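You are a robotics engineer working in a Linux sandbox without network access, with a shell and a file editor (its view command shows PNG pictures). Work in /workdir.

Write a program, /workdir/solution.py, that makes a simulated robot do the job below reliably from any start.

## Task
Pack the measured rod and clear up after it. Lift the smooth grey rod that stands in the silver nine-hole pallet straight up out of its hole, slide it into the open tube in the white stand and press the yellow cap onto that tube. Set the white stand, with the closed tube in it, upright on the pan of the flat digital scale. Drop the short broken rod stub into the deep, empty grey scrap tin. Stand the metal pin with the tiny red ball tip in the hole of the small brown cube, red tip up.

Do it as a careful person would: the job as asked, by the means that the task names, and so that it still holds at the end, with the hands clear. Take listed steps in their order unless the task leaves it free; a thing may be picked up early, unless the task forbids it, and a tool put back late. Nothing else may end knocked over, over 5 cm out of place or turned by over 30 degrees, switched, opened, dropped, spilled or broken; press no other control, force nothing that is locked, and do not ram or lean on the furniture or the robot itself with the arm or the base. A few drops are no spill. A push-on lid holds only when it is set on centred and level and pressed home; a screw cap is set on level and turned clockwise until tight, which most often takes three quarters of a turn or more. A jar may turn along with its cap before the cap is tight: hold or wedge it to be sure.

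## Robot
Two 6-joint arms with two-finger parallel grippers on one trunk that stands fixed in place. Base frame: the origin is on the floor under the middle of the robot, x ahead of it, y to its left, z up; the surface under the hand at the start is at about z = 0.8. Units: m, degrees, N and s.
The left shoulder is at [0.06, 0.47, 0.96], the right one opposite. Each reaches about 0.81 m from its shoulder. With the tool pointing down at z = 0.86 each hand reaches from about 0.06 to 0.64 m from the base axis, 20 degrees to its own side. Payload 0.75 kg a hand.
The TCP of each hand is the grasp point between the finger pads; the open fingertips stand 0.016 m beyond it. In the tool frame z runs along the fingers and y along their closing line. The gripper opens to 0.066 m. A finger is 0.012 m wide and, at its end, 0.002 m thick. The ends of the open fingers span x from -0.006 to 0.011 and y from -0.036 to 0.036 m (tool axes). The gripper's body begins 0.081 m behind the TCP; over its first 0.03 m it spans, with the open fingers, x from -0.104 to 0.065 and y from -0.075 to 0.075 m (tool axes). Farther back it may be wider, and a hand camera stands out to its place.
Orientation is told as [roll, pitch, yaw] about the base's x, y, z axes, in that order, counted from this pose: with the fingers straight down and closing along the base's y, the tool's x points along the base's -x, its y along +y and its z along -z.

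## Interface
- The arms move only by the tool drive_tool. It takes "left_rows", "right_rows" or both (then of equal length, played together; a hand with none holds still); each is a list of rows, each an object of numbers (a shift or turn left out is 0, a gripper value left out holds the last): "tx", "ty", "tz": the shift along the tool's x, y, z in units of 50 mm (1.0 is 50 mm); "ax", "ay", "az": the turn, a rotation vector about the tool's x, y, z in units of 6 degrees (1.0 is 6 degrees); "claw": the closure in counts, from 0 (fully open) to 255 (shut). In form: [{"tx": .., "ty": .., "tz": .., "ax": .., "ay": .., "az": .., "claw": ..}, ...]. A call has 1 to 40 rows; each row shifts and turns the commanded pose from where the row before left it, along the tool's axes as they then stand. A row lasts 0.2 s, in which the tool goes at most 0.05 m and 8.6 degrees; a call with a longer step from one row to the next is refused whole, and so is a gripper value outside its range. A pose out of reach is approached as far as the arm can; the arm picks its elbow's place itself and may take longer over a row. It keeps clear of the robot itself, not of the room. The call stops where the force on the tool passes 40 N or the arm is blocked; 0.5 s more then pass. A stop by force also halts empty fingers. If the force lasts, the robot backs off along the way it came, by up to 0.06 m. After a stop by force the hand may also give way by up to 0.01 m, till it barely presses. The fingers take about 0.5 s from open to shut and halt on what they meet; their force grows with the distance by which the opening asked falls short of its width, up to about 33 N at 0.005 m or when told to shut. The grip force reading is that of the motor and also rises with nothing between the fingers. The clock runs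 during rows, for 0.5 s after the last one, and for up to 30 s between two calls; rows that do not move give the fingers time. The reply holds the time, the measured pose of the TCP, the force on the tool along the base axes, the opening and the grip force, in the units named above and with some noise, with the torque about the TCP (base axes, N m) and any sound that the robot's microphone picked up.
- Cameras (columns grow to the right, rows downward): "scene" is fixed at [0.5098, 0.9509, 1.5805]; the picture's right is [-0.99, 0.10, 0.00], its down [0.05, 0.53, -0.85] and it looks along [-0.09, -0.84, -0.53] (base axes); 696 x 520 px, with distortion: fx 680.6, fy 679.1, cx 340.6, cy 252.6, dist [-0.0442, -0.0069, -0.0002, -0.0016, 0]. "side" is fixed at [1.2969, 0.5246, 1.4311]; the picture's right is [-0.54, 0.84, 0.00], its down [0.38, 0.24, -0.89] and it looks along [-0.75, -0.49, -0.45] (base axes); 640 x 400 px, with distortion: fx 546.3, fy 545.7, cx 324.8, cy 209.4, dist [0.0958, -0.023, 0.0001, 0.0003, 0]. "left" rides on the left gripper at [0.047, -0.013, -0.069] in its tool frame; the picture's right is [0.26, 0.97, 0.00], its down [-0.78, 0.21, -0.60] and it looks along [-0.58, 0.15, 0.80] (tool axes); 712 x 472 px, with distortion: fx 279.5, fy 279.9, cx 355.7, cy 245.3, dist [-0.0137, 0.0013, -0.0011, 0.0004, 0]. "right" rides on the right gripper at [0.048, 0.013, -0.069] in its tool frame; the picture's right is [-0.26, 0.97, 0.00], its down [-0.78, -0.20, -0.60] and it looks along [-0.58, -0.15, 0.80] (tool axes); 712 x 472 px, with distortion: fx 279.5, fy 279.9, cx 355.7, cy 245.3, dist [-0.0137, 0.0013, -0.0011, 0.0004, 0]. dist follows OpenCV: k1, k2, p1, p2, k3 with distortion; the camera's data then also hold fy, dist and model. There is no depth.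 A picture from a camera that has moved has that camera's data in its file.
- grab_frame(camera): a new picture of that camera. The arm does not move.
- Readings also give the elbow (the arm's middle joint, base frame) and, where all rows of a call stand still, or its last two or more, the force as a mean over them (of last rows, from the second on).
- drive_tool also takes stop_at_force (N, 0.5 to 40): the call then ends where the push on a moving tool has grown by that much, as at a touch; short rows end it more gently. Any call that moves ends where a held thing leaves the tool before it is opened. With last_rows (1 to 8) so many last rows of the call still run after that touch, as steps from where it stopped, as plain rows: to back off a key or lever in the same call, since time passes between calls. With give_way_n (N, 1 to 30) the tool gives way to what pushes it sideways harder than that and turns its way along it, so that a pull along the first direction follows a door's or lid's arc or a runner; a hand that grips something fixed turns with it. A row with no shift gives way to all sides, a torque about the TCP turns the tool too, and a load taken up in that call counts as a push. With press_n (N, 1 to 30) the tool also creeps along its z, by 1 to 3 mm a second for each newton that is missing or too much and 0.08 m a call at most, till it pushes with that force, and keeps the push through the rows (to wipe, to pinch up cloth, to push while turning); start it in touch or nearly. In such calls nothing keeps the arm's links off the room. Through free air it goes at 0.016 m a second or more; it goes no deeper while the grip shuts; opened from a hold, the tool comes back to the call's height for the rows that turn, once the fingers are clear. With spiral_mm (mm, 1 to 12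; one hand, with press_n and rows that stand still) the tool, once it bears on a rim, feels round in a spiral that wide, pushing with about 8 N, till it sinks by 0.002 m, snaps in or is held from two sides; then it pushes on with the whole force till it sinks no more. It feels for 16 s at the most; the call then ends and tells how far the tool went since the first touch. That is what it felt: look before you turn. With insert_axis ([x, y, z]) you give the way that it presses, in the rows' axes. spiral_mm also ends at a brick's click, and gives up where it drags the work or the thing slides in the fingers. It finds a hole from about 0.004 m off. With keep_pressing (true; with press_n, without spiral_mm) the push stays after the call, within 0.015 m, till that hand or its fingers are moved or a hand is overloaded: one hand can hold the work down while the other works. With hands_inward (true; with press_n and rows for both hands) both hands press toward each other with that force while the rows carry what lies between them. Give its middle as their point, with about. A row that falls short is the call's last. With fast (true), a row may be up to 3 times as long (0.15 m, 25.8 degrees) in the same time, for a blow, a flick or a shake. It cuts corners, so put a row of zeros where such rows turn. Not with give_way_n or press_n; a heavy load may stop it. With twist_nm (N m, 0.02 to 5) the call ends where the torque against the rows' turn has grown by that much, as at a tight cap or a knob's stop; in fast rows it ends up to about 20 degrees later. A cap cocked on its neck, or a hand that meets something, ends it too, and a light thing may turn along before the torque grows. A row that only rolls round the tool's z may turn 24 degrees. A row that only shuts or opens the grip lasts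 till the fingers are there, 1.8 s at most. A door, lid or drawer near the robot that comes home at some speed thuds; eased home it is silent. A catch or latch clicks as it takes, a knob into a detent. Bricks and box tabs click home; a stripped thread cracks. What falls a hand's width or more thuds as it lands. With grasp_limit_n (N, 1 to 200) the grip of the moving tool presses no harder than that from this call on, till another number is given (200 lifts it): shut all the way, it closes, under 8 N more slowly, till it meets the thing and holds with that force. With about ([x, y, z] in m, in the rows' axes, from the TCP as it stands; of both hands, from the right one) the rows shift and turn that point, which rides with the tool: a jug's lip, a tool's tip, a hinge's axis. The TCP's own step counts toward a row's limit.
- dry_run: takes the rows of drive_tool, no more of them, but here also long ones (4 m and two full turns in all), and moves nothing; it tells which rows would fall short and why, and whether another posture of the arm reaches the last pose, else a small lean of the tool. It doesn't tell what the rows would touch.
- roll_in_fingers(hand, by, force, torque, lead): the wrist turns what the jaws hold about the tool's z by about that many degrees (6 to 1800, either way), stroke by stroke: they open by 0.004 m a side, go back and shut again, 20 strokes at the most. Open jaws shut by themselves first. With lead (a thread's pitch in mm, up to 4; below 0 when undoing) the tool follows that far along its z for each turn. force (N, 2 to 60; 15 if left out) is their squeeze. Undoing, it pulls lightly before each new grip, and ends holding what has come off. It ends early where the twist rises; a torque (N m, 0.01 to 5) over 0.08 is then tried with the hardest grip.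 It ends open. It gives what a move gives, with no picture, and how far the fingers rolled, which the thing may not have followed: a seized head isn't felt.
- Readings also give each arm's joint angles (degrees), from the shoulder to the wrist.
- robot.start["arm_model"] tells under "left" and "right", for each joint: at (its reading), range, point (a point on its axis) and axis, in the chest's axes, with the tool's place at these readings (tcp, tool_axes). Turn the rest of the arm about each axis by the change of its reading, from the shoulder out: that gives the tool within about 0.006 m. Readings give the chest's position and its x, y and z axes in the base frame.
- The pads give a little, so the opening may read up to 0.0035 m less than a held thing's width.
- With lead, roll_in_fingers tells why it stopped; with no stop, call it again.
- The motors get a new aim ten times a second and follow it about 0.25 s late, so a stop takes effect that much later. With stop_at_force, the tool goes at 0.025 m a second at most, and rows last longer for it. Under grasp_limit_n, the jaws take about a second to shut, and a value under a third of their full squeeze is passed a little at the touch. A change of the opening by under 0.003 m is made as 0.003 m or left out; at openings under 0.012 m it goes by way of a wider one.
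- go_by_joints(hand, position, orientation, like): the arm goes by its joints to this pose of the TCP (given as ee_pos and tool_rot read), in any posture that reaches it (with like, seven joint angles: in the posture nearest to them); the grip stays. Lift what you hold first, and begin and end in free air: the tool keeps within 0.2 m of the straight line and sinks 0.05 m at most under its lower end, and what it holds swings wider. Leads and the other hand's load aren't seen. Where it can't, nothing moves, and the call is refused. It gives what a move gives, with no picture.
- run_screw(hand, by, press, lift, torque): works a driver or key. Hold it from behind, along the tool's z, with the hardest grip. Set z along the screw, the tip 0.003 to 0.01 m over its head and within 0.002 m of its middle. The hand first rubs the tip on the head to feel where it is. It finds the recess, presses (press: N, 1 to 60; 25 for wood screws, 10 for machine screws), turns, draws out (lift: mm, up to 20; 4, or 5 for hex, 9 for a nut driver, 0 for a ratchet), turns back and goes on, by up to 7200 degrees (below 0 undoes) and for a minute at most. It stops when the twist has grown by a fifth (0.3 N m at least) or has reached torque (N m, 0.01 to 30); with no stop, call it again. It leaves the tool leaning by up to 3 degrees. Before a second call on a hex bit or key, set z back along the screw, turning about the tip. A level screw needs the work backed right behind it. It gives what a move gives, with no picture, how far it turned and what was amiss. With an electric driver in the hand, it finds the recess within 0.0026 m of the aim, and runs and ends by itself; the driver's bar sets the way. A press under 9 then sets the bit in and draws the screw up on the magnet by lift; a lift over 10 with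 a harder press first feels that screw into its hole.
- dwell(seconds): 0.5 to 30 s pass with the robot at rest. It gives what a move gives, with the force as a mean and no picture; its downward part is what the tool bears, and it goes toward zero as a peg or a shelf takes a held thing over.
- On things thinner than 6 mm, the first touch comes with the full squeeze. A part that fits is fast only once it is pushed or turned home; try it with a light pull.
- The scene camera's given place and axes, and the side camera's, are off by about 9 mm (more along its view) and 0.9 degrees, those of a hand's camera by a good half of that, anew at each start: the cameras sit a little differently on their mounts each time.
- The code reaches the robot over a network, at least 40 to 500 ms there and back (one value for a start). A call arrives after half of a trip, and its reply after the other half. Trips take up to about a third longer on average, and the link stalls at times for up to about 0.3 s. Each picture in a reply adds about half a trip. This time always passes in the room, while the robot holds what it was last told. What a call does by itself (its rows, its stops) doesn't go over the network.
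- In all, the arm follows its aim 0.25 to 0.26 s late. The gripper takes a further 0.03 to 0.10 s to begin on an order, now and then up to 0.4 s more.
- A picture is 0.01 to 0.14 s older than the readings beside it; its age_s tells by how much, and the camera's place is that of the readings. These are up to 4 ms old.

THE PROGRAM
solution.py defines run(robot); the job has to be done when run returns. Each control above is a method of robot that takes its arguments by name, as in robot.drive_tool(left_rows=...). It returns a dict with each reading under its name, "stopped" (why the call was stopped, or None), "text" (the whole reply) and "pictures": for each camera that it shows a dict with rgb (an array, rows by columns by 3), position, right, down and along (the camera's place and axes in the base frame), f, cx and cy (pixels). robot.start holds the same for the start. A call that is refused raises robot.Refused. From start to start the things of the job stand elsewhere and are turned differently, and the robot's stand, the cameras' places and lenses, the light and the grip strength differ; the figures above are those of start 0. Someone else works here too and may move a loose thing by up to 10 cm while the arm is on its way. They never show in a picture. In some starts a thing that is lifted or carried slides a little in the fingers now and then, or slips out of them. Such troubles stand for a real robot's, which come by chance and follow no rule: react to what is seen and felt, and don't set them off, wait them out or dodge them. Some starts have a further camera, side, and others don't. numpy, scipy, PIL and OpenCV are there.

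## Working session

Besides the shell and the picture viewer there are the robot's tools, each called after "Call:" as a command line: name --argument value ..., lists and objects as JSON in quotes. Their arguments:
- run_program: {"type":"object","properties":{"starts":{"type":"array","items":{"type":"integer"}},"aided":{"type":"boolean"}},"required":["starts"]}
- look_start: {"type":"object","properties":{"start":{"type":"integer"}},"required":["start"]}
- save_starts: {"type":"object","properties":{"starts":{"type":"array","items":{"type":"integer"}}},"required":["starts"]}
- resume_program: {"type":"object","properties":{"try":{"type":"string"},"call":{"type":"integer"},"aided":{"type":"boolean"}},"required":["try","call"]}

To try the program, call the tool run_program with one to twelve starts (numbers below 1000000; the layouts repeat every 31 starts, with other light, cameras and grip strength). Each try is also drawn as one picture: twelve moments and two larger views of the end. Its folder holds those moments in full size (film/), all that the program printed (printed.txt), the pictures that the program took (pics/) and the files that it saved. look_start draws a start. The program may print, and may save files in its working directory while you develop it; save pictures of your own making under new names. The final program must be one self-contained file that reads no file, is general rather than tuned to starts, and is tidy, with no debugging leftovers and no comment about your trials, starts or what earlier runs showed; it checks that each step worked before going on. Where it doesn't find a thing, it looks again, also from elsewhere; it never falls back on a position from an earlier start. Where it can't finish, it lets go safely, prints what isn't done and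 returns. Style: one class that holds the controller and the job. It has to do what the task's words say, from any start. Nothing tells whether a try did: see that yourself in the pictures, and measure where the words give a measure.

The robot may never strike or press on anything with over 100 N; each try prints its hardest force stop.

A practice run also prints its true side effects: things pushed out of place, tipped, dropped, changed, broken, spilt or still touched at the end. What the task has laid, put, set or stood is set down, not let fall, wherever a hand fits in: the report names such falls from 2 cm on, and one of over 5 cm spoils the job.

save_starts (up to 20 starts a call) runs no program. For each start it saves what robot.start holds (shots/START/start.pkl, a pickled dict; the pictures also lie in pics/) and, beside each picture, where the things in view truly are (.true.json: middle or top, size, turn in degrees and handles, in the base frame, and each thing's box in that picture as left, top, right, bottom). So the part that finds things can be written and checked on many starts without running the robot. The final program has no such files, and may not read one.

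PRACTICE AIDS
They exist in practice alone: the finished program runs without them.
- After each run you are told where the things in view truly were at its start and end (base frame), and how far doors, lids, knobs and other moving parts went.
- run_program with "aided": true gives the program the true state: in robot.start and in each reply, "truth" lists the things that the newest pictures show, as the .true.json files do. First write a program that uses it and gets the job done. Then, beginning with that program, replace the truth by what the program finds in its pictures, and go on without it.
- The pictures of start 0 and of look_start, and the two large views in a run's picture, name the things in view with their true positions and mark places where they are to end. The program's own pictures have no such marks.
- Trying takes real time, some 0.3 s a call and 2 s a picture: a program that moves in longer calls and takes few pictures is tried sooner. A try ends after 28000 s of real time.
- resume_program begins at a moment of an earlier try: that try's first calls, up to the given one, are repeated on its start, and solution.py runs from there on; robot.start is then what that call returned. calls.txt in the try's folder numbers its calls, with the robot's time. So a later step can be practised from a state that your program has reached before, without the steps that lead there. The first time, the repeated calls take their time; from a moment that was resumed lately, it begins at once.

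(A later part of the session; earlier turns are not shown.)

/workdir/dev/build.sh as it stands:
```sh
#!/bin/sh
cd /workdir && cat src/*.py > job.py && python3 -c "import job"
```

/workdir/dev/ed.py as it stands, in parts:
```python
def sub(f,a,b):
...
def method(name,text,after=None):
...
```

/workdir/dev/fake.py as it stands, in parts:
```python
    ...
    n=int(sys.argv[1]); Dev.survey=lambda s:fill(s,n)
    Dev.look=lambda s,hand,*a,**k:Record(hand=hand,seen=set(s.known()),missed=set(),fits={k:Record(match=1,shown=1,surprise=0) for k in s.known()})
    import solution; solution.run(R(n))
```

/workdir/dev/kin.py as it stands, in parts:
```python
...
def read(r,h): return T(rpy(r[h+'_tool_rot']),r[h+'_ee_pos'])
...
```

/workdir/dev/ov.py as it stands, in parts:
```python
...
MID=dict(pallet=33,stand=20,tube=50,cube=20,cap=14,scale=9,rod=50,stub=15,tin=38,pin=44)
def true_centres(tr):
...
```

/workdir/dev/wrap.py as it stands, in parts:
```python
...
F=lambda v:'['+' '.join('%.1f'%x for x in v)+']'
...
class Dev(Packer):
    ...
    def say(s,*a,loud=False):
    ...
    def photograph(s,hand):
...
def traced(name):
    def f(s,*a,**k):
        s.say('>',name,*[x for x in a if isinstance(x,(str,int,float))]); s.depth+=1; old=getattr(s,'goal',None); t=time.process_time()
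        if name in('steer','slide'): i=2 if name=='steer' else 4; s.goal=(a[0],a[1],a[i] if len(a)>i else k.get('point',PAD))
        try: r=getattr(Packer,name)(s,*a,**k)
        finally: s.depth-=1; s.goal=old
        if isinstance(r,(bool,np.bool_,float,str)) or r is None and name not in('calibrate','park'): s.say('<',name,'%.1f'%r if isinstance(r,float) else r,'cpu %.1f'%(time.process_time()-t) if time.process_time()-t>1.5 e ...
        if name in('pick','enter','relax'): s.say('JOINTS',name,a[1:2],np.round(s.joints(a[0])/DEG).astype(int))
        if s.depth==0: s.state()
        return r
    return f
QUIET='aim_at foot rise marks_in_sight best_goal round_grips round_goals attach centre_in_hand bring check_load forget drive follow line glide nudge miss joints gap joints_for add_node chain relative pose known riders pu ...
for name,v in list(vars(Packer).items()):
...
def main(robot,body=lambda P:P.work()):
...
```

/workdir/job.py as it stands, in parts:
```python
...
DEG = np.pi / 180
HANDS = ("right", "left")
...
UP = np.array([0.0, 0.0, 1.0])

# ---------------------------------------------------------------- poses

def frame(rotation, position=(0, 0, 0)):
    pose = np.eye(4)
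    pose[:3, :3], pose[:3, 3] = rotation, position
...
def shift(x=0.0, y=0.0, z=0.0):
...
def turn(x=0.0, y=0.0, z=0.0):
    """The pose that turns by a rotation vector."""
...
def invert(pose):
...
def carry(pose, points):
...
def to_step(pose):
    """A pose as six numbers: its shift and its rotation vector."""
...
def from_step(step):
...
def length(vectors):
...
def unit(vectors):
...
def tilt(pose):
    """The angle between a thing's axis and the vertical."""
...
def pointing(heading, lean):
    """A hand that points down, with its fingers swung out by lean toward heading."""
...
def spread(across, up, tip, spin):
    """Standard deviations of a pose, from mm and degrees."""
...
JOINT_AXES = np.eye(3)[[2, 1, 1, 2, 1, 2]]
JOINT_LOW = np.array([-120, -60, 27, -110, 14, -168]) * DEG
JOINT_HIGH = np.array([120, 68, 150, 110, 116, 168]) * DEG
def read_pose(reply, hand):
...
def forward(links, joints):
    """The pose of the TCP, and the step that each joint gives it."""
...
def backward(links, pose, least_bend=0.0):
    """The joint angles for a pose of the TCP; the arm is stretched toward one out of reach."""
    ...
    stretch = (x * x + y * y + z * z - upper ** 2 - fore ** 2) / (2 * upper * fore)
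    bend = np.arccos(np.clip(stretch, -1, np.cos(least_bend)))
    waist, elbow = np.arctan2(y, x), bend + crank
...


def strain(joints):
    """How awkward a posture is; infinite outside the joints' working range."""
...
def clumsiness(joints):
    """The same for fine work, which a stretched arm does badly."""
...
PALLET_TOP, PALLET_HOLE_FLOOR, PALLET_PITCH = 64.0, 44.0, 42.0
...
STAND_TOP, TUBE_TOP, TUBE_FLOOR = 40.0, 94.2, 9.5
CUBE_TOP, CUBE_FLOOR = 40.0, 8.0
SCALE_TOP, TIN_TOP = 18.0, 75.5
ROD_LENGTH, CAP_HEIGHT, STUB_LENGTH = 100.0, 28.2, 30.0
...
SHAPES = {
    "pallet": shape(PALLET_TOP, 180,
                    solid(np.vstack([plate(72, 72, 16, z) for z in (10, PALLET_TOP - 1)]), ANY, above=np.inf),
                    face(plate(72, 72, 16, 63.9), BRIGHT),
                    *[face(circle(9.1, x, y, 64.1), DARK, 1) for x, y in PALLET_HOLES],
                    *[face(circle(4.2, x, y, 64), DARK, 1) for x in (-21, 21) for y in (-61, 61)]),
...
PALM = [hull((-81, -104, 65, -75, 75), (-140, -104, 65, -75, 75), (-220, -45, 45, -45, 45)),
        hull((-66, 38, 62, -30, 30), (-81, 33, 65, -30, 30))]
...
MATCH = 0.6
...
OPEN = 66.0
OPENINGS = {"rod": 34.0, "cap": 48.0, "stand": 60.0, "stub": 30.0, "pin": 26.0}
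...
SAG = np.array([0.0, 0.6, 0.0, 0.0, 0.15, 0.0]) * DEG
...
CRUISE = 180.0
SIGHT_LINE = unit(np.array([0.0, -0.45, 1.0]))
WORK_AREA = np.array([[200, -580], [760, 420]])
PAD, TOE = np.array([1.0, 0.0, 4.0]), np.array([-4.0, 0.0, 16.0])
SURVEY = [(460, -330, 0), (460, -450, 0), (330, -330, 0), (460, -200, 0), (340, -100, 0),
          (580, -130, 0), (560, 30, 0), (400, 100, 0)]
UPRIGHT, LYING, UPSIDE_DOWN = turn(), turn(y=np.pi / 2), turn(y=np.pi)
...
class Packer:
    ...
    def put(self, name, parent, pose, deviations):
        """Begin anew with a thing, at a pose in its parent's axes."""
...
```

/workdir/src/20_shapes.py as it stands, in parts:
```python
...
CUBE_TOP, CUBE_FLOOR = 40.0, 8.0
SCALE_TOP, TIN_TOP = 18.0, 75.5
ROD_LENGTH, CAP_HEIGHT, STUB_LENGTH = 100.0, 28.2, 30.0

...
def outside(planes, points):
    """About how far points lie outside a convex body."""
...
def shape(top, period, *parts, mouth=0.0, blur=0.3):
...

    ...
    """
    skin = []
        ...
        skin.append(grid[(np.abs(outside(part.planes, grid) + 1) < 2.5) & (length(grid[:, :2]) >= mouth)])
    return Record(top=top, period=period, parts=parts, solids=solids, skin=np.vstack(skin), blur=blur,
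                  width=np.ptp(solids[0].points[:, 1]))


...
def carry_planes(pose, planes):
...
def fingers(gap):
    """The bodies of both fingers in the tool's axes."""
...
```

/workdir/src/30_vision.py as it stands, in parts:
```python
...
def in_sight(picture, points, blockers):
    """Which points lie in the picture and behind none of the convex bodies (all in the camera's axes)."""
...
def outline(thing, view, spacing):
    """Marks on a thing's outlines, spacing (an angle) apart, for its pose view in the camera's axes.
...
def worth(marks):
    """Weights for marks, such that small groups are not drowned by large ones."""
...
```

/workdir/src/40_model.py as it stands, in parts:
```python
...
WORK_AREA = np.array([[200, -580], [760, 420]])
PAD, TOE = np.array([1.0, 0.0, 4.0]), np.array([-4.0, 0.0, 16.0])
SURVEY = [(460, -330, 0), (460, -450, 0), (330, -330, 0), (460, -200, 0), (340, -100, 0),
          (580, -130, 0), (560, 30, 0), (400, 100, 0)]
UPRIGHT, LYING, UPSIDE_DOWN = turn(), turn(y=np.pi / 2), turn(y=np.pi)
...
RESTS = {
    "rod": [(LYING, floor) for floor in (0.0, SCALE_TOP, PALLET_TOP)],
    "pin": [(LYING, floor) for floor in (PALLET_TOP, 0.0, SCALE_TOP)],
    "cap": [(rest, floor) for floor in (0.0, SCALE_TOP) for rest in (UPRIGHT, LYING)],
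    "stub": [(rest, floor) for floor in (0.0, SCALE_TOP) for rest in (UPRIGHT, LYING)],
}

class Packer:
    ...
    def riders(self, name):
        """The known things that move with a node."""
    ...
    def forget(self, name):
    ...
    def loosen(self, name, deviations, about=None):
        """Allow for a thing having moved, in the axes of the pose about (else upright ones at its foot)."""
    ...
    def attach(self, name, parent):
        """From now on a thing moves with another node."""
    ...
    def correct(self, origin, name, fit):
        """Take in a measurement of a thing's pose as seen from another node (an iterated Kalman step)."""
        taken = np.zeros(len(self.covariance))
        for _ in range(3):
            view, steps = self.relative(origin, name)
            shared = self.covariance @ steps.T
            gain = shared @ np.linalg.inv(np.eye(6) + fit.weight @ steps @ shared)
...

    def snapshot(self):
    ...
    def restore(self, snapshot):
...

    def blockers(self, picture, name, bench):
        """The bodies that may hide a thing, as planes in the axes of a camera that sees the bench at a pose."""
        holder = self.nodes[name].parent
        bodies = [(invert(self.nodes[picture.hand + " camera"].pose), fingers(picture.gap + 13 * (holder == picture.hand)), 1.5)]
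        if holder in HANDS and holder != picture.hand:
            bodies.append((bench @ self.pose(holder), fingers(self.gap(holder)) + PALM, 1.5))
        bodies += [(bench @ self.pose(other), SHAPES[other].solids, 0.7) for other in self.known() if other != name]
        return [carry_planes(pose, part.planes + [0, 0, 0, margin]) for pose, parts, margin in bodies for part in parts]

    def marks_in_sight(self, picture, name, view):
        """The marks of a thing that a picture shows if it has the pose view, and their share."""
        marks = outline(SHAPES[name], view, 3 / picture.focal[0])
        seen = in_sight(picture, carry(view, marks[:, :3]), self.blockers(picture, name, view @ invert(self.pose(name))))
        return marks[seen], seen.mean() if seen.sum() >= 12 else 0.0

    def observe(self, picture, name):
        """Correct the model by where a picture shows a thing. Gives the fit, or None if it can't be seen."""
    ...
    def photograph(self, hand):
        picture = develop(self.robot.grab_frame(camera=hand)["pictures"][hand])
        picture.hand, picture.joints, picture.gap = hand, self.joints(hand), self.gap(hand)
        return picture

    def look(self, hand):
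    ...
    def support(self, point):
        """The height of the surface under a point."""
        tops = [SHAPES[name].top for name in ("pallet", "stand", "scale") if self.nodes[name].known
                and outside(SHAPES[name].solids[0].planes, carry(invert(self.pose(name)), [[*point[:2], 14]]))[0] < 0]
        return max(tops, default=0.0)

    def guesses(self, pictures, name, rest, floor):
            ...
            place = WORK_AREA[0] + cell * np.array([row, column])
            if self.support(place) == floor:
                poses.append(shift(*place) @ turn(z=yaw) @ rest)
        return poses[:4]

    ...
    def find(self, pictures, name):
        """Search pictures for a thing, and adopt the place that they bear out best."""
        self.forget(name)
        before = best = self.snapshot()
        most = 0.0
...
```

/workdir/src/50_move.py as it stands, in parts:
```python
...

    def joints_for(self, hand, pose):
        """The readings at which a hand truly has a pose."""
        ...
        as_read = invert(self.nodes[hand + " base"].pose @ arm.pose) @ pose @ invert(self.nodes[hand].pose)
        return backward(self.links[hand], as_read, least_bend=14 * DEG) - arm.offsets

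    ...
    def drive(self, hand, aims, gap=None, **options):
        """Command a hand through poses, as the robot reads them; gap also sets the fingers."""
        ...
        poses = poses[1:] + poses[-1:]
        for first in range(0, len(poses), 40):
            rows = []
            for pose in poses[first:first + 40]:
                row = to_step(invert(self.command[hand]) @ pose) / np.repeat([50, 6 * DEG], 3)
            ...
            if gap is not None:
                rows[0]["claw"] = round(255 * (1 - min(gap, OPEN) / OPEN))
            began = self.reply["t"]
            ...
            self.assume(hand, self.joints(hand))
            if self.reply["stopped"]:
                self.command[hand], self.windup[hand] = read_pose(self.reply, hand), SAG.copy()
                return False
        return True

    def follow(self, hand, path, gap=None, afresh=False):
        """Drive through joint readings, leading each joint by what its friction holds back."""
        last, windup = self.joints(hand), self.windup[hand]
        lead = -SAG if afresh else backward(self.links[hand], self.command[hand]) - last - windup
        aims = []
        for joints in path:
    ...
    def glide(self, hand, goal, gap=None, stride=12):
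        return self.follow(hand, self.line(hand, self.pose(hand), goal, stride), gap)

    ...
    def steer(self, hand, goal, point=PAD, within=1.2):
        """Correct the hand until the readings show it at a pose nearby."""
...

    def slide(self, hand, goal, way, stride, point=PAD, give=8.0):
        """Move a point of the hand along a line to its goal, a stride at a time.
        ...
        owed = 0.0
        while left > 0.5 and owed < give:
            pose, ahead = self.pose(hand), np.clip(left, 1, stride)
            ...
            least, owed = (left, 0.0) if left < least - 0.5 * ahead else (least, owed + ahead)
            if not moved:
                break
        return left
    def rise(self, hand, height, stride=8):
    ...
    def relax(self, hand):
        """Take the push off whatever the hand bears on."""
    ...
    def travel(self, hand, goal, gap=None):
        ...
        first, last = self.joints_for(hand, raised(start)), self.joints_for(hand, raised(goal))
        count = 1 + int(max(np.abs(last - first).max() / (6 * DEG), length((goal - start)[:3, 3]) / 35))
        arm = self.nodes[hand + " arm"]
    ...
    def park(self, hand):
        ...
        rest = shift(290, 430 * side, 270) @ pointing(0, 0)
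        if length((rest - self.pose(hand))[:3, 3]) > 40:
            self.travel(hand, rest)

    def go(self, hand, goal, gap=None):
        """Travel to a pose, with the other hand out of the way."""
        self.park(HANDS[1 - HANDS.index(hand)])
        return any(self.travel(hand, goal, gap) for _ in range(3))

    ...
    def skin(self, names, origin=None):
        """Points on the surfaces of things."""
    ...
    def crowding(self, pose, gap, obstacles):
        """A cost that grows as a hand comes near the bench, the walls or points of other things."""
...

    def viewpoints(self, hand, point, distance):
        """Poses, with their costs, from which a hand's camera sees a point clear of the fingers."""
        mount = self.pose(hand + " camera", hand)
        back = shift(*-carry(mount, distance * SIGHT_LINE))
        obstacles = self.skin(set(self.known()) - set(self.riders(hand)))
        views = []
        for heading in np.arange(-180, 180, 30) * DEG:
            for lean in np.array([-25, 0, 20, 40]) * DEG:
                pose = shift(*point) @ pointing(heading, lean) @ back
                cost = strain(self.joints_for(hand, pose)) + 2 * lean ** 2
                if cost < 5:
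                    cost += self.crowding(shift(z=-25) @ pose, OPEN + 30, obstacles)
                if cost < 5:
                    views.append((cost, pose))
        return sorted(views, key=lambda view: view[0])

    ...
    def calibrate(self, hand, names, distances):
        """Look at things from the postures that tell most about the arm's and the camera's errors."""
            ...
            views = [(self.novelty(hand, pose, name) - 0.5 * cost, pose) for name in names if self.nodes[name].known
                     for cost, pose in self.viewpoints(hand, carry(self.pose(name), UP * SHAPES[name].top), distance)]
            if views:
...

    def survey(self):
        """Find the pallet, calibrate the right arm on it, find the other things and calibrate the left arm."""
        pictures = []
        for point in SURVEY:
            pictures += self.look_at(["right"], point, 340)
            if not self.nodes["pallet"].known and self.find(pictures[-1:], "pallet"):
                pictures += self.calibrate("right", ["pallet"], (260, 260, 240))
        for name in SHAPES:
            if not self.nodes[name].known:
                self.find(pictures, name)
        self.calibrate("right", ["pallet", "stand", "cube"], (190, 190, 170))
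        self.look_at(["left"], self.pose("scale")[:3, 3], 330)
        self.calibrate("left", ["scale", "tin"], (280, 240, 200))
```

View /workdir/dev/m0.png

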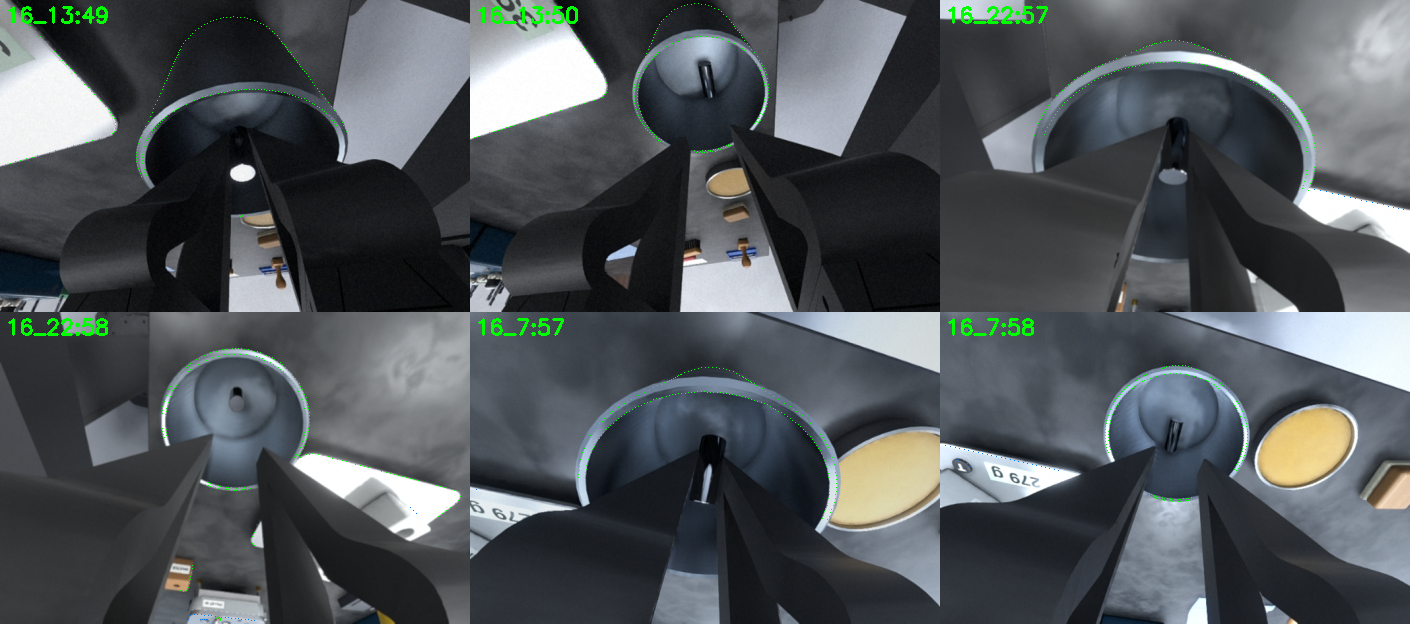

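```bash
cd /workdir/dev; export OMP_NUM_THREADS=1; cp -r ../src /tmp/src_016; cat > /tmp/e.py <<'E'
import sys,re; sys.path.insert(0,'/workdir/dev')
from ed import *
sub(10,'JOINT_LOW = np.array([-120, -60, 27,','JOINT_LOW = np.array([-120, -60, 38,')
sub(10,'''

# ---------------------------------------------------------------- poses
''','''

def require(condition, setback):
    if not condition:
        raise RuntimeError(setback)


# ---------------------------------------------------------------- poses
''')
sub(20,'SCALE_TOP, TIN_TOP = 18.0, 75.5','SCALE_TOP, TIN_TOP, TIN_FLOOR = 18.0, 75.5, 4.0')
sub(20,'ROD_LENGTH, CAP_HEIGHT, STUB_LENGTH = 100.0, 28.2, 30.0','ROD_LENGTH, CAP_HEIGHT, CAP_HOME, STUB_LENGTH = 100.0, 28.2, 87.0, 30.0\nPAN = shift(18, 0, SCALE_TOP)')
sub(20,'blur=blur,\n','mouth=mouth, blur=blur,\n')
sub(40,'''    "stub": [(rest, floor) for floor in (0.0, SCALE_TOP) for rest in (UPRIGHT, LYING)],
''','''    "stub": [(rest, floor) for floor in (0.0, TIN_FLOOR, SCALE_TOP) for rest in (UPRIGHT, LYING)],
    "stand": [(UPRIGHT, floor) for floor in (0.0, SCALE_TOP)],
''')
sub(40,'(0.0, SCALE_TOP, PALLET_TOP)],','(0.0, SCALE_TOP, PALLET_TOP)] + [(UPRIGHT, 0.0)],')
sub(40,'(PALLET_TOP, 0.0, SCALE_TOP)],','(PALLET_TOP, 0.0, SCALE_TOP)] + [(UPRIGHT, 0.0)],')
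method('known','''
    def lineage(self, name):
        """A thing, after the things that carry it."""
        return self.lineage(self.nodes[name].parent) + [name] if name in SHAPES else []

    def known(self):
        return [name for name in SHAPES if all(self.nodes[each].known for each in self.lineage(name))]
''')
method('forget','''
    def others(self, name):
        """The known things that don't move with a node."""
        return [other for other in self.known() if other != name and other not in self.riders(name)]
''')
sub(40,'''        self.forget(name)
        before = best''','''        self.nodes[name].known = False
        before = best''')
method('blockers','''
    def blockers(self, picture, name, bench):
        """The bodies that may hide a thing, as planes in the axes of a camera that sees the bench at a pose."""
        gap = picture.gap + 12 * (self.nodes[name].parent == picture.hand)
        bodies = [(invert(self.nodes[picture.hand + " camera"].pose), fingers(gap), 1.5)]
        for other in self.known():
            view = bench @ self.pose(other)
            if other != name and length(invert(view)[:2, 3]) >= SHAPES[other].mouth:
                bodies.append((view, SHAPES[other].solids, 0.7))
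        return [carry_planes(pose, part.planes + [0, 0, 0, margin]) for pose, parts, margin in bodies for part in parts]
''')
method('marks_in_sight','''
    def marks_in_sight(self, picture, name, view):
        """The marks of a thing that a picture shows if it has the pose view, and their share."""
        marks = outline(SHAPES[name], view, 3 / picture.focal[0])
        seen = in_sight(picture, carry(view, marks[:, :3]), self.blockers(picture, name, view @ invert(self.pose(name))))
        return marks[seen], worth(marks) @ seen if seen.sum() >= 12 else 0.0
''')
method('unsettle','''
    def unsettle(self, name):
        """Allow for a thing having slid in the fingers, or having been pushed where it stands."""
        parent = self.nodes[name].parent
        if parent in HANDS:
            self.loosen(name, np.array([1, 0.1, 1, 0.1 * DEG, 5 * DEG, 0.1 * DEG]), self.pose(parent) @ shift(*PAD))
            self.loosen(name, spread(0, 5, 0, 0), self.pose(name))
        elif name == "cap" and parent == "tube":
            self.loosen(name, spread(1, 4, 2, 0))
        elif parent in (None, "scale"):
            self.loosen(name, spread(7, 0.2, 0.1, 5))
        else:
            self.loosen(name, spread(0.6, 0.5, 1.5, 0))

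    def track(self, picture, name):
        """Observe a thing, and take it as shifted only if the picture clearly says so."""
        before = self.snapshot()
        still = self.observe(picture, name)
        if still is None:
            return None
        unmoved = self.snapshot()
        self.restore(before)
        self.unsettle(name)
        moved = self.observe(picture, name)
        if moved and moved.match >= max(MATCH, still.match + (0.1 if still.surprise < 8 else -0.05)):
            return moved
        self.restore(unmoved)
        return still
''',after='observe')
method('look','''
    def look(self, hand, *watched):
        """Take a picture and follow every known thing in it; the watched ones may have been shifted."""
        picture = self.photograph(hand)
        watched = dict.fromkeys(each for name in watched for each in self.lineage(name) if each in self.known())
        fits = {name: self.observe(picture, name) for name in self.known() if name not in watched}
        fits.update({name: self.track(picture, name) for name in watched})
        picture.fits = {name: fit for name, fit in fits.items() if fit}
        picture.seen = {name for name, fit in picture.fits.items() if fit.match >= MATCH}
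        return picture
''')
sub(40,'''        tops = [SHAPES[name].top for name in ("pallet", "stand", "scale") if self.nodes[name].known
''','''        floors = {"pallet": PALLET_TOP, "scale": SCALE_TOP, "tin": TIN_FLOOR}
        tops = [floor for name, floor in floors.items() if self.nodes[name].known
''')
sub(40,'''            if self.support(place) == floor:
                poses.append(shift(*place) @ turn(z=yaw) @ rest)
''','''            pose = shift(*place) @ turn(z=yaw) @ rest
            if self.support(place) == floor and not self.overlaps(name, pose):
                poses.append(pose)
''')
method('overlaps','''
    def overlaps(self, name, pose):
        """Whether a thing at a pose would lie inside another one."""
        core = carry(pose, np.linspace(0.2, 0.8, 7)[:, None] * UP * SHAPES[name].top)
        return any(outside(SHAPES[other].solids[0].planes, carry(invert(self.pose(other)), core)).min() < 0
                   for other in self.others(name) if not SHAPES[other].mouth)
''',after='support')
# moving
sub(50,'def joints_for(self, hand, pose):','def joints_for(self, hand, pose, least_bend=20 * DEG):'); sub(50,'least_bend=14 * DEG)','least_bend)')
sub(50,'rows[0]["claw"]','rows[len(rows) // 3]["claw"]')
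sub(50,'''            if self.reply["stopped"]:
                self.command[hand], self.windup[hand] = read_pose(self.reply, hand), SAG.copy()
                return False
        return True
''','''            if self.reply["stopped"]:
                self.command[hand], self.windup[hand] = read_pose(self.reply, hand), SAG.copy()
                break
        for name in self.riders(hand)[:1]:
            if self.gap(hand) < SHAPES[name].width - 5:
                self.attach(name, None)
                self.nodes[name].known = False
                raise RuntimeError(f"the {name} slipped out of the fingers")
        return not self.reply["stopped"]
''')
method('travel','''
    def relief(self, hand):
        """A map, in cm, of the heights that a hand and its load have to keep."""
        heights = np.full((120, 200), 45.0 if self.riders(hand) else CRUISE)
        points = self.skin(self.others(hand))
        np.maximum.at(heights, tuple((points[:, :2] // 10 + [20, 100]).astype(int).T), points[:, 2] + 25)
        heights = cv2.dilate(heights, cv2.getStructuringElement(cv2.MORPH_ELLIPSE, (9, 9)))
        return lambda places: heights[tuple((places[:, :2] // 10 + [20, 100]).astype(int).T)]

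    def travel(self, hand, goal, gap=None):
        """Go to a pose by way of a level at which the hand and its load pass over everything."""
        palm = [(x, y, -81) for x in np.linspace(-104, 65, 5) for y in np.linspace(-75, 75, 5)]
        bulk = np.vstack([body.points for body in fingers(OPEN) + PALM] + [palm, self.skin(self.riders(hand), hand)])
        start, arm, relief = self.pose(hand), self.nodes[hand + " arm"], self.relief(hand)
        first, last = self.joints_for(hand, start), self.joints_for(hand, goal)
        count = 2 + int(max(np.abs(last - first).max() / (6 * DEG), length((goal - start)[:3, 3]) / 35))
        poses = [self.pose(hand + " base") @ arm.pose @ forward(self.links[hand], joints + arm.offsets)[0]
                 for joints in np.linspace(first, last, count)]
        level = max(pose[2, 3] + (relief(points := carry(pose, bulk)) - points[:, 2]).max() for pose in poses)
        poses = [shift(z=max(0, level - pose[2, 3])) @ pose for pose in poses]
        bend = min(42 * DEG, first[2] - 12 * DEG, last[2] - 12 * DEG)
        path = self.line(start, poses[0], 25) + poses + poses[-1:] + self.line(poses[-1], goal, 22)
        return self.follow(hand, [self.joints_for(hand, pose, bend) for pose in path], gap, afresh=True)
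''')
method('line','''
    def line(self, start, end, stride):
        """Poses along the straight way between two others."""
        step = to_step(invert(start) @ end)
        count = int(np.ceil(max(length(step[:3]) / stride, length(step[3:]) / (5 * DEG)) - 1e-6))
        return [start @ from_step(step * (index + 1) / count) for index in range(count)]
''')
sub(50,'return self.follow(hand, self.line(hand, self.pose(hand), goal, stride), gap)','return self.follow(hand, [self.joints_for(hand, pose) for pose in self.line(self.pose(hand), goal, stride)], gap)')
sub(50,'        return any(self.travel(hand, goal, gap) for _ in range(3))','        require(any(self.travel(hand, goal, gap) for _ in range(3)), f"the {hand} arm was stopped on its way")')
sub(50,'''        if length((rest - self.pose(hand))[:3, 3]) > 40:
            self.travel(hand, rest)''','''        for _ in range(3):
            if length((rest - self.pose(hand))[:3, 3]) > 40:
                self.travel(hand, rest)''')
method('watch','')
method('viewpoints','''
    def viewpoints(self, hand, point, distance):
        """Poses, with their costs, from which a hand's camera sees a point clear of the fingers."""
        mount = self.pose(hand + " camera", hand)
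        back = shift(*-carry(mount, distance * SIGHT_LINE))
        obstacles, load, relief = self.skin(self.others(hand)), self.skin(self.riders(hand), hand), self.relief(hand)
        views = []
        for heading in np.arange(-180, 180, 30) * DEG:
            for lean in np.array([-25, -10, 5, 20, 40]) * DEG:
                pose = shift(*point) @ pointing(heading, lean) @ back
                cost = strain(self.joints_for(hand, pose)) + 2 * lean ** 2
                if cost < 5 and (relief(points := carry(pose, load)) < points[:, 2]).all():
                    views.append((cost + self.crowding(shift(z=-25) @ pose, OPEN + 30, obstacles), pose))
        return [view for view in views if view[0] < 5]
''')
method('look_at','''
    def look_at(self, point, distance, earlier=(), watched=(), hands=HANDS):
        """A list with a picture of a point from another side than the earlier ones; empty if none can be taken."""
        hands = [hand for hand in HANDS if self.riders(hand)] or hands
        views = [(cost + sum(4 * np.exp(-length(carry(pose, PALM[1].points[0]) - carry(old.pose, PALM[1].points[0])) / 70)
                             for old in earlier), hand, pose)
                 for hand in hands for cost, pose in self.viewpoints(hand, point, distance)]
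        if not views:
            return []
        _, hand, pose = min(views, key=lambda view: view[0])
        self.go(hand, pose, None if self.riders(hand) else OPEN)
        return [self.look(hand, *watched)]

    def confirm(self, name):
        """Whether a thing is seen, from up to three sides, about where the model has it."""
        pictures = []
        for distance in (210, 240, 290):
            pictures += self.look_at(self.top(name), distance, pictures, [name])
            if pictures and name in pictures[-1].seen:
                return True
        return False

    def search(self, name):
        """Look for a thing around the place where it last was, and then all over the bench."""
        last = np.clip(self.pose(name)[:2, 3], *WORK_AREA)
        self.nodes[name].known = False
        pictures = []
        for places in (last + [(0, 0), (-60, 50), (50, 60), (30, -70)], SURVEY):
            for place in places:
                pictures += self.look_at([*place, 0], 330, pictures)
            if self.find(pictures, name) and self.confirm(name):
                return
        self.nodes[name].known = False
        raise RuntimeError(f"the {name} was not found")

    def need(self, *names):
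        """Search for those of the things, and of the ones that carry them, whose places aren't known."""
        for name in names:
            for each in self.lineage(name):
                if not self.nodes[each].known:
                    self.search(each)

    def expect(self, picture, name):
        """Whether a picture shows a thing. If it doesn't, the thing is looked for from elsewhere."""
        missed = [each for each in self.lineage(name) if each not in picture.seen and (each in picture.fits or each == name)]
        if name in picture.seen and picture.fits[name].match > 0.75 or not missed:
            return True
        for each in missed:
            if each in self.lineage(name) and not self.confirm(each):
                self.search(each)
        return False
''')
sub(40,'''self.joints(hand), self.gap(hand)
''','''self.joints(hand), self.gap(hand)
        picture.pose = self.pose(hand)
''')
method('top','''
    def top(self, name):
        return carry(self.pose(name), UP * SHAPES[name].top)
''',after='pose')
sub(50,'carry(self.pose(name), UP * SHAPES[name].top), distance)]','self.top(name), distance)]')
sub(40,'''SURVEY = [(460, -330, 0), (460, -450, 0), (330, -330, 0), (460, -200, 0), (340, -100, 0),
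          (580, -130, 0), (560, 30, 0), (400, 100, 0)]''','SURVEY = [(460, -330), (460, -450), (330, -330), (460, -200), (340, -100), (580, -130), (560, 30), (400, 100)]')
method('survey','''
    def survey(self):
        """Find the pallet, calibrate the right arm on it, find the other things and calibrate the left arm."""
        pictures = []
        for place in SURVEY:
            new = self.look_at([*place, 0], 340, hands=["right"])
            pictures += new
            if new and "pallet" not in self.known() and self.find(new, "pallet"):
                pictures += self.calibrate("right", ["pallet"], (260, 260, 240))
        self.need("pallet")
        for name in SHAPES:
            if name not in self.known():
                self.find(pictures, name)
        self.calibrate("right", ["pallet", "stand", "cube"], (190, 190, 170))
        self.need("scale")
        self.look_at(self.top("scale"), 330, hands=["left"])
        self.calibrate("left", ["scale", "tin"], (280, 240, 200))
        self.need(*SHAPES)
''')
E
python3 /tmp/e.py; cat > ../src/60_job.py <<'E'

    # ------------------------------------------------------------ handling

    def round_grips(self, name, height, liked):
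        """Grips (poses of the hand in a round thing's axes) with their costs; liked is the best lean in degrees.

        A thing that lies is taken with the very tips of the fingers.
        """
        if abs(self.pose(name)[2, 2]) > 0.5:
            return [(((lean - liked) / 15) ** 2, shift(z=height) @ pointing(heading * DEG, lean * DEG) @ shift(*-PAD))
                    for heading in range(0, 360, 15) for lean in range(5, 55, 5)]
        up = self.pose(name)[2, :3]
        under = shift(z=height) @ turn(z=np.arctan2(-up[1], -up[0])) @ shift(x=SHAPES[name].width / 2 - 1)
        return [(((lean - liked) / 15) ** 2 + 4 * side, under @ pointing(0, lean * DEG) @ turn(z=side * np.pi) @ shift(*-toe))
                for lean in range(35, 95, 5) for side, toe in enumerate(TOES)]

    def round_goals(self, target, height):
        """The poses of a hand in which it holds a round thing upright, with its foot at a height over a target."""
        return lambda grip: [(0, shift(*self.top(target)[:2], height) @ turn(z=yaw * DEG) @ grip) for yaw in range(0, 360, 15)]

    def best_goal(self, hand, name, goals):
        """The cost and the pose of the best among goals for a hand that carries a thing."""
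        obstacles = self.skin(self.others(name))
        ranked = [(cost + clumsiness(self.joints_for(hand, goal)), goal) for cost, goal in goals]
        best = np.inf, None
        for cost, goal in sorted(ranked, key=first):
            if cost >= best[0]:
                break
            best = min(best, (cost + self.crowding(goal, OPENINGS[name], obstacles), goal), key=first)
        return best

    def plan(self, name, grips, goals):
        """Choose the hand and the grip that best take a thing to one of the poses that goals gives for a grip."""
        start, obstacles = self.pose(name), self.skin(self.others(name))
        picks = [(cost + clumsiness(self.joints_for(hand, start @ grip)), hand, grip) for hand in HANDS for cost, grip in grips]
        best = np.inf, None, None
        for cost, hand, grip in sorted(picks, key=first):
            if cost >= best[0]:
                break
            cost += self.crowding(shift(z=6 * (tilt(start) > 1)) @ start @ grip, OPENINGS[name], obstacles)
            if cost < best[0]:
                best = min(best, (cost + self.best_goal(hand, name, goals(grip))[0], hand, grip), key=first)
        require(best[1], f"no hand can take the {name} to its place")
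        return best[1:]

    def pick(self, name, grips, goals, lift):
        """Take a thing and lift it straight up. Gives the hand that holds it."""
        hand, grip = self.plan(name, grips, goals)

        def above(height):
            return shift(z=height) @ self.pose(name) @ grip

        clear = max(30, self.skin([name])[:, 2].max() + 30 - above(0)[2, 3])
        self.go(hand, above(clear), OPENINGS[name])
        require(self.expect(self.look(hand, name), name), f"the {name} was not where it had been")
        self.steer(hand, above(clear - 12), within=3)
        self.slide(hand, above(7), -UP, 14, within=3)
        self.look(hand, name)
        if tilt(self.pose(name)) > 1:
            reached = self.slide(hand, above(-4), -UP, 2, give=3) < 7
            self.relax(hand)
        else:
            reached = self.slide(hand, above(0), -UP, 4) < 3
        require(reached, f"the fingers did not get down to the {name}")
        self.drive(hand, [], 0)
        if not -4 < self.gap(hand) - SHAPES[name].width < 2:
            self.drive(hand, [], OPENINGS[name])
            raise RuntimeError(f"the fingers missed the {name}")
        self.centre_in_hand(hand, name)
        self.look(hand)
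        require(self.rise(hand, lift), f"the {name} did not come up")
        return hand

    def centre_in_hand(self, hand, name):
        """The shut fingers have drawn a thing's axis into the plane between them."""
        self.attach(name, hand)
        self.loosen(name, np.array([0.5, 3, 0.5, 3 * DEG, 0.7 * DEG, 3 * DEG]), self.pose(hand))
        view = self.nodes[name].pose
        points = np.array([[0, 0, 0], UP * SHAPES[name].top] + [[50, 0, 0]] * (SHAPES[name].period > 0))
        slopes = np.c_[np.tile(view[1, :3], (len(points), 1)), np.cross(points, view[1, :3])] / 0.3
        self.correct(hand, name, Record(view=view, weight=slopes.T @ slopes, pull=slopes.T @ carry(view, points)[:, 1] / -0.3))

    def foot(self, name):
        """Where a held thing's foot is in the hand."""
        return self.nodes[name].pose[:3, 3]

    def bring(self, hand, name, target, goals, hover):
        """Carry a thing until its foot is at the height hover over its target, with both of them seen.

        Gives a function for the hand's pose by the foot's height, its offset and a turn about it.
        """
        for _ in range(3):
            goal = self.best_goal(hand, name, goals(self.pose(hand, name)))[1]
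            require(goal is not None, f"the {target} is out of reach")
            seat = shift(*-self.top(target)) @ goal @ self.pose(name, hand)

            def aim(height, offset=np.zeros(3), tip=np.zeros(3)):
                foot = (self.top(target) + seat[:3, 3]) * [1, 1, 0] + height * UP + offset
                return shift(*foot) @ turn(*tip) @ frame(seat[:3, :3]) @ self.pose(hand, name)

            self.go(hand, aim(hover))
            picture = self.look(hand, target, name)
            require(name != "stand" or target in picture.seen, f"the {target} was not where it had been")
            if self.expect(picture, target):
                return aim
        raise RuntimeError(f"the {target} can't be seen from above it")

    def enter(self, hand, name, target, aim, way, tip, start, end):
        """Feel the held thing past the rim of its target; gives whether it went in.

        It is tipped toward way, set lightly on the rim at start mm along way, drawn on to end and righted.
        """
        rim = self.top(target)[2]

        def at(along, over, share):
            return aim(rim + over, along * way, np.cross(UP, way) * share * tip * DEG)

        def height():
            return self.pose(name)[2, 3] - rim

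        self.slide(hand, at(start, 20, 1), -UP, 12, self.foot(name), within=3)
        self.slide(hand, at(start, 7, 1), -UP, 5, self.foot(name), give=6, within=1.5)
        self.look(hand, target, name)
        self.slide(hand, at(start, -3, 1), -UP, 1.5, self.foot(name), give=3)
        if tip and height() < 3:
            self.glide(hand, at(end, height() - 1, 1), stride=1)
            self.glide(hand, at(end, height() - 1, 0.5), stride=1)
            self.glide(hand, at(end - 1, height() - 1, 0), stride=1)
        self.slide(hand, shift(z=-5.5 - height()) @ self.pose(hand), -UP, 2, give=5)
        self.look(hand, target, name)
        if height() < -3.5:
            return True
        self.relax(hand)
        self.rise(hand, 12 - height())
        return False

    def release(self, hand, name, parent, retreat):
        """Let go of a thing that now rests on parent, draw the hand away and take a picture."""
        self.relax(hand)
        self.attach(name, parent)
        self.drive(hand, [], OPENINGS[name])
        self.glide(hand, shift(z=retreat) @ self.pose(hand) @ shift(z=-retreat / 2))

    def put_down(self, hand):
        """Stand what a hand holds on a free part of the bench."""
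        for name in self.riders(hand)[:1]:
            obstacles = self.skin(self.others(name))[:, :2]
            radius = length(SHAPES[name].skin[:, :2]).max() + 25
            places = [(x, y) for x in range(300, 660, 15) for y in range(-450, 100, 15) if length(obstacles - (x, y)).min() > radius]
            places.sort(key=lambda place: length(self.pose(name)[:2, 3] - place))
            goals = [(index / 4, shift(*place) @ turn(z=yaw * DEG) @ self.pose(hand, name))
                     for index, place in enumerate(places[:200:5]) for yaw in range(0, 360, 30)]
            goal = self.best_goal(hand, name, goals)[1]
            require(goal is not None, f"there is no room to put the {name} down")
            self.go(hand, shift(z=30) @ goal)
            self.slide(hand, shift(z=-20) @ goal, -UP, 4, give=5)
            self.release(hand, name, None, 40)
            self.nodes[name].known = name in self.look(hand, name).seen

    # ------------------------------------------------------------ the steps

    def pack_rod(self):
        self.need("rod", "stand", "tube")
        goals = self.round_goals("tube", 28)
        hand = self.pick("rod", self.round_grips("rod", 84, 30), goals, 26)
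        aim = self.bring(hand, "rod", "tube", goals, TUBE_TOP + 32)
        way = unit(np.cross(self.pose(hand)[:3, 1], UP))
        require(any(self.enter(hand, "rod", "tube", aim, way, 0, offset, offset) for offset in (0, 0, 2, -2, 4, -4)),
                "the rod did not go into the tube")
        toe = carry(self.pose(hand), TOES)[:, 2].min()
        low = max(TUBE_FLOOR, self.pose("rod")[2, 3] - toe + TUBE_TOP + 3)
        self.slide(hand, aim(low), -UP, 10, self.foot("rod"), give=12, within=1.5)
        require(self.pose("rod")[2, 3] < STAND_TOP + 15, "the rod stuck in the tube")
        self.release(hand, "rod", "tube", 30)
        self.put("rod", "tube", shift(z=TUBE_FLOOR), spread(1, 0.5, 1, 1))
        self.expect(self.look(hand, "rod"), "rod")

    def cap_tube(self):
        self.need("cap", "rod")
        goals = self.round_goals("tube", TUBE_TOP)
        hand = self.pick("cap", self.round_grips("cap", 18, 25), goals, 5)
        aim = self.bring(hand, "cap", "tube", goals, TUBE_TOP + 45)
        way = self.pose("stand")[:3, 0]
        way = way * np.sign(way @ (self.top("tube") - self.links[hand][0]))
        require(any(self.enter(hand, "cap", "tube", aim, way, -12, -2, 8) for _ in range(5)), "the cap did not go onto the tube")
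        self.slide(hand, aim(CAP_HOME - 12, (self.top("stand") - self.top("tube")) * [1, 1, 0]), -UP, 4, self.foot("cap"), give=30)
        self.release(hand, "cap", "tube", 30)
        self.put("cap", "tube", shift(z=CAP_HOME + 2), spread(0.5, 4, 1, 1))
        self.expect(self.look(hand, "cap"), "cap")

    def weigh_stand(self):
        def goals(grip):
            pan = self.pose("scale") @ PAN
            return [((x * x + y * y) / 20 ** 2 + 2 * np.sin(2 * yaw * DEG) ** 2, pan @ shift(x, y) @ turn(z=yaw * DEG) @ grip)
                    for x in (-20, -10, 0) for y in (-20, -10, 0, 10, 20) for yaw in range(0, 360, 15)]

        self.need("cap", "scale")
        if not self.confirm("scale"):
            self.search("scale")
        grips = [(((lean - 35) / 20) ** 2 + ((back - 12) / 10) ** 2,
                  turn(z=end) @ shift(-back, 0, 26) @ pointing(0, lean * DEG) @ shift(*-PAD))
                 for end in (0, np.pi) for lean in (35, 45, 50, 55) for back in (15, 22, 30)]
        hand = self.pick("stand", grips, goals, 8)
        aim = self.bring(hand, "stand", "scale", goals, SCALE_TOP + 32)
        self.steer(hand, aim(SCALE_TOP + 14), self.foot("stand"), 3)
        self.slide(hand, aim(SCALE_TOP - 8), -UP, 4, self.foot("stand"), give=8)
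        require(self.pose("stand")[2, 3] < SCALE_TOP + 8, "the stand did not get down to the pan")
        self.release(hand, "stand", "scale", 65)
        self.loosen("stand", spread(1.5, 3, 2, 1))
        self.expect(self.look(hand, "cap"), "cap")

    def scrap_stub(self):
        def goals(_):
            return [((height - 55) / 5, self.pose("tin") @ shift(z=height) @ pointing(heading * DEG, lean * DEG) @ shift(-2))
                    for height in (55, 65, 75) for heading in range(0, 360, 30) for lean in (0, 15, 30)]

        self.need("stub", "tin")
        hand = self.pick("stub", self.round_grips("stub", 18, 15), goals, 5)
        aim = self.bring(hand, "stub", "tin", goals, TIN_TOP + 30)
        low = (self.best_goal(hand, "stub", goals(None))[1] @ self.pose("stub", hand))[2, 3]
        self.steer(hand, aim(TIN_TOP + 10), self.foot("stub"), 3)
        require(self.slide(hand, aim(low), -UP, 12, within=3) < 12, "the stub did not get down into the tin")
        self.attach("stub", None)
        self.nodes["stub"].known = False
        self.drive(hand, [], 22)
        self.glide(hand, shift(z=50) @ self.pose(hand))
        pictures = []
        for distance in (170, 200):
            pictures += self.look_at(self.top("tin"), distance, pictures, ["tin"])
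        if not self.find(pictures, "stub"):
            self.search("stub")

    def stand_pin(self):
        self.need("pin", "cube")
        goals = self.round_goals("cube", CUBE_FLOOR + 2)
        hand = self.pick("pin", self.round_grips("pin", 47, 45), goals, 8)
        aim = self.bring(hand, "pin", "cube", goals, CUBE_TOP + 30)
        way = unit((self.top("cube") - self.links[hand][0]) * [1, 1, 0])
        require(any(self.enter(hand, "pin", "cube", aim, way, 14, -2, 3) for _ in range(6)), "the pin did not go into the cube")
        self.slide(hand, aim(CUBE_FLOOR + 1), -UP, 5, self.foot("pin"), within=1.5)
        require(self.pose("pin")[2, 3] < CUBE_TOP - 15, "the pin stuck in the cube")
        self.release(hand, "pin", "cube", 45)
        self.put("pin", "cube", shift(z=CUBE_FLOOR), spread(0.5, 1, 1, 1))
        self.expect(self.look(hand, "pin"), "pin")

    def done(self, name):
        """Whether a thing has been seen in its final place."""
        if name not in self.known():
            return False
        node = self.nodes[name]
        if name == "stub":
            return self.support(self.top(name)) == TIN_FLOOR
        if name == "stand":
            place = invert(PAN) @ self.pose(name, "scale")
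            return length(place[:2, 3]) < 36 and abs(place[2, 3]) < 4 and tilt(place) < 4 * DEG
        parent, highest = {"rod": ("tube", TUBE_FLOOR + 5), "cap": ("tube", CAP_HOME + 2), "pin": ("cube", CUBE_FLOOR + 5)}[name]
        return node.parent == parent and node.pose[2, 3] < highest

    def attempt(self, step, finished):
        """Carry out a step until it is finished, beginning anew after each setback."""
        for _ in range(ATTEMPTS):
            if finished():
                return True
            try:
                for hand in HANDS:
                    self.put_down(hand)
                step()
            except (RuntimeError, self.robot.Refused) as setback:
                print("Setback:", setback)
        return finished()

    def work(self):
        self.attempt(self.survey, lambda: "pallet" in self.known())
        for name, step in (("rod", self.pack_rod), ("cap", self.cap_tube), ("stand", self.weigh_stand)):
            if not self.attempt(step, lambda: self.done(name)):
                break
        self.attempt(self.scrap_stub, lambda: self.done("stub"))
        self.attempt(self.stand_pin, lambda: self.done("pin"))
        for hand in HANDS:
            self.put_down(hand)
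            self.park(hand)
        print("Not done:", [name for name in OPENINGS if not self.done(name)])
E
python3 - <<'E'
import sys; sys.path.insert(0,'/workdir/dev')
from ed import *
sub(40,'PAD, TOE = np.array([1.0, 0.0, 4.0]), np.array([-4.0, 0.0, 16.0])','PAD, TOES = np.array([1.0, 0.0, 4.0]), np.array([[-4.0, 0.0, 16.0], [8.5, 0.0, 16.0]])\nATTEMPTS = 6')
sub(10,'def require(','def first(entry):\n    return entry[0]\n\n\ndef require(')
f='/workdir/src/50_move.py'; s=open(f).read()
s=s.replace('key=lambda view: view[0]','key=first').replace('for first in range(0, len(poses), 40)','for begin in range(0, len(poses), 40)').replace('poses[first:first + 40]','poses[begin:begin + 40]')
s=s.replace('first, last = self.joints_for(hand, start), self.joints_for(hand, goal)','here, there = self.joints_for(hand, start), self.joints_for(hand, goal)').replace('np.abs(last - first)','np.abs(there - here)').replace('np.linspace(first, last, count)','np.linspace(here, there, count)').replace('first[2] - 12 * DEG, last[2]','here[2] - 12 * DEG, there[2]')
s=s.replace('point=PAD, give=8.0):','point=PAD, give=8.0, within=0.5):').replace('while left > 0.5 and','while left > within and').replace('            if not moved:\n','            if not moved or "snap" in self.reply.get("heard", ""):\n')
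open(f,'w').write(s)
f='wrap.py'; s=open(f).read()
s=s.replace("QUIET='","QUIET='lineage others top unsettle track overlaps relief done need attempt put_down expect ").replace(" bring check_load forget","")
s=s.replace("        try: r=getattr(Packer,name)(s,*a,**k)\n","        try: r=getattr(Packer,name)(s,*a,**k)\n        except RuntimeError as e:\n            if s.depth==1: s.say('SETBACK',e)\n            raise\n")
open(f,'w').write(s)
f='fake.py'; s=open(f).read()
s=s.replace("Record(hand=hand,seen","Record(hand=hand,pose=s.pose(hand),seen").replace("    import solution","""    def gap(s,hand):
        g=1000*s.reply[hand+'_finger_gap']
        for m in OPENINGS:
            if m in s.known() and outside(SHAPES[m].solids[0].planes,carry(s.pose(hand,m),[PAD,[2,0,13]])).min()<1: g=max(g,SHAPES[m].width-1)
        return g
    Dev.gap=gap
    Dev.find=lambda s,p,name:s.put('stub',None,s.pose('tin')@shift(z=4),spread(.2,.2,.1,.1)) or True
    def look(s,hand,*a,L=Dev.look):
        if s.nodes['cap'].parent=='tube': s.nodes['cap'].pose=shift(z=87)
        if s.nodes['stand'].parent=='scale': s.nodes['stand'].pose[2,3]=18
        return L(s,hand)
    Dev.look=look
    import solution""")
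open(f,'w').write(s)
E
cat > ../solution.py <<'E'
import sys; sys.path.insert(0,'/workdir/dev')
from wrap import *
def run(robot): main(robot)
E
cat > fk <<'E'
#!/bin/bash
cd /workdir/dev; export OMP_NUM_THREADS=1
for n in "$@"; do python3 fake.py $n | tail -3; echo -n "$n: "; grep "JOINTS\|END" /tmp/fake/log.txt | grep -v "relax" | uniq -f2 | tr -s ' ' | awk '{printf "%s ", substr($0, index($0,$3))} END{print ""}' | sed "s/[(',)]//g" | cut -c1-700; done
E
chmod +x fk; sed -i "s/if name in('pick','enter','relax'): s.say('JOINTS',name,a\[1:2\],np.round(s.joints(a\[0\])/if name in('pick','enter') or name=='release' and a[1]=='stand': s.say('JOINTS',name,a[name!='pick'],np.round(s.joints(r if name=='pick' else a[0])/" wrap.py; ./build.sh && ./fk 7 27
```

```text
Not done: []
7: pick rod [ 34 23 87 -33 40 54] enter rod [ 33 38 57 11 46 -17] pick cap [ 57 46 74 -47 56 97] enter cap [36 42 63 -7 35 10] pick stand [ 46 48 71 -62 39 89] release stand [41 47 56 6 27 -8] pick stub [-51 56 54 7 31 -11] pick pin [ 37 48 51 -20 96 -52] enter pin [ 64 47 74 -59 92 126] t 0.0 cpu 4 
Not done: []
27: pick rod [ 6 -2 116 -4 41 8] enter rod [ 24 8 99 -13 50 31] pick cap [ 38 19 114 -17 54 124] enter cap [22 19 95 -7 52 26] pick stand [ 27 18 121 -59 18 81] release stand [ 43 24 89 -34 45 63] pick stub [ 46 18 114 8 39 -35] pick pin [ 29 23 109 -43 81 -41] enter pin [ 43 14 117 -28 81 146] t 0.0 cpu 7 
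```

```bash
cd /workdir; cat > solution.py <<'E'
import sys; sys.path.insert(0,'/workdir/dev')
from wrap import *
E=Dev.enter
def enter(s,hand,name,target,aim,way,tip,start,end):
    if name not in s.__dict__.setdefault('tried',[]):
        s.tried.append(name); head=unit(s.pose(hand)[:3,2]*[1,1,0])
        V={'rod':[('s',way,0,0,0)]*2,
           'cap':[('x',way,-12,-2,8),('x',way,-16,-2,8),('x',way,-12,-1,6),('x',way,-8,-2,8),('x',way,-14,-.5,-.5)]*2,
           'pin':[('o',way,14,-2,3),('h',head,14,-2,3),('s',way,0,0,0),('o',way,19,-2,3)]*2}[name]
        for k,*v in V:
            ok=E(s,hand,name,target,aim,*v); c=true_centres(s.reply['truth'])
            s.say('TRIAL',name,k,*v[1:],'ok',ok,'depth %.0f'%(c[name][2]-MID[name]-SHAPES[target].top) if name in c else 'depth ?','at',F(c[target][:2]) if target in c else '')
            if ok: s.relax(hand); s.rise(hand,16)
    return E(s,hand,name,target,aim,way,tip,start,end)
Dev.enter=enter
def run(robot): main(robot)
E
```

```text
(no output)
```

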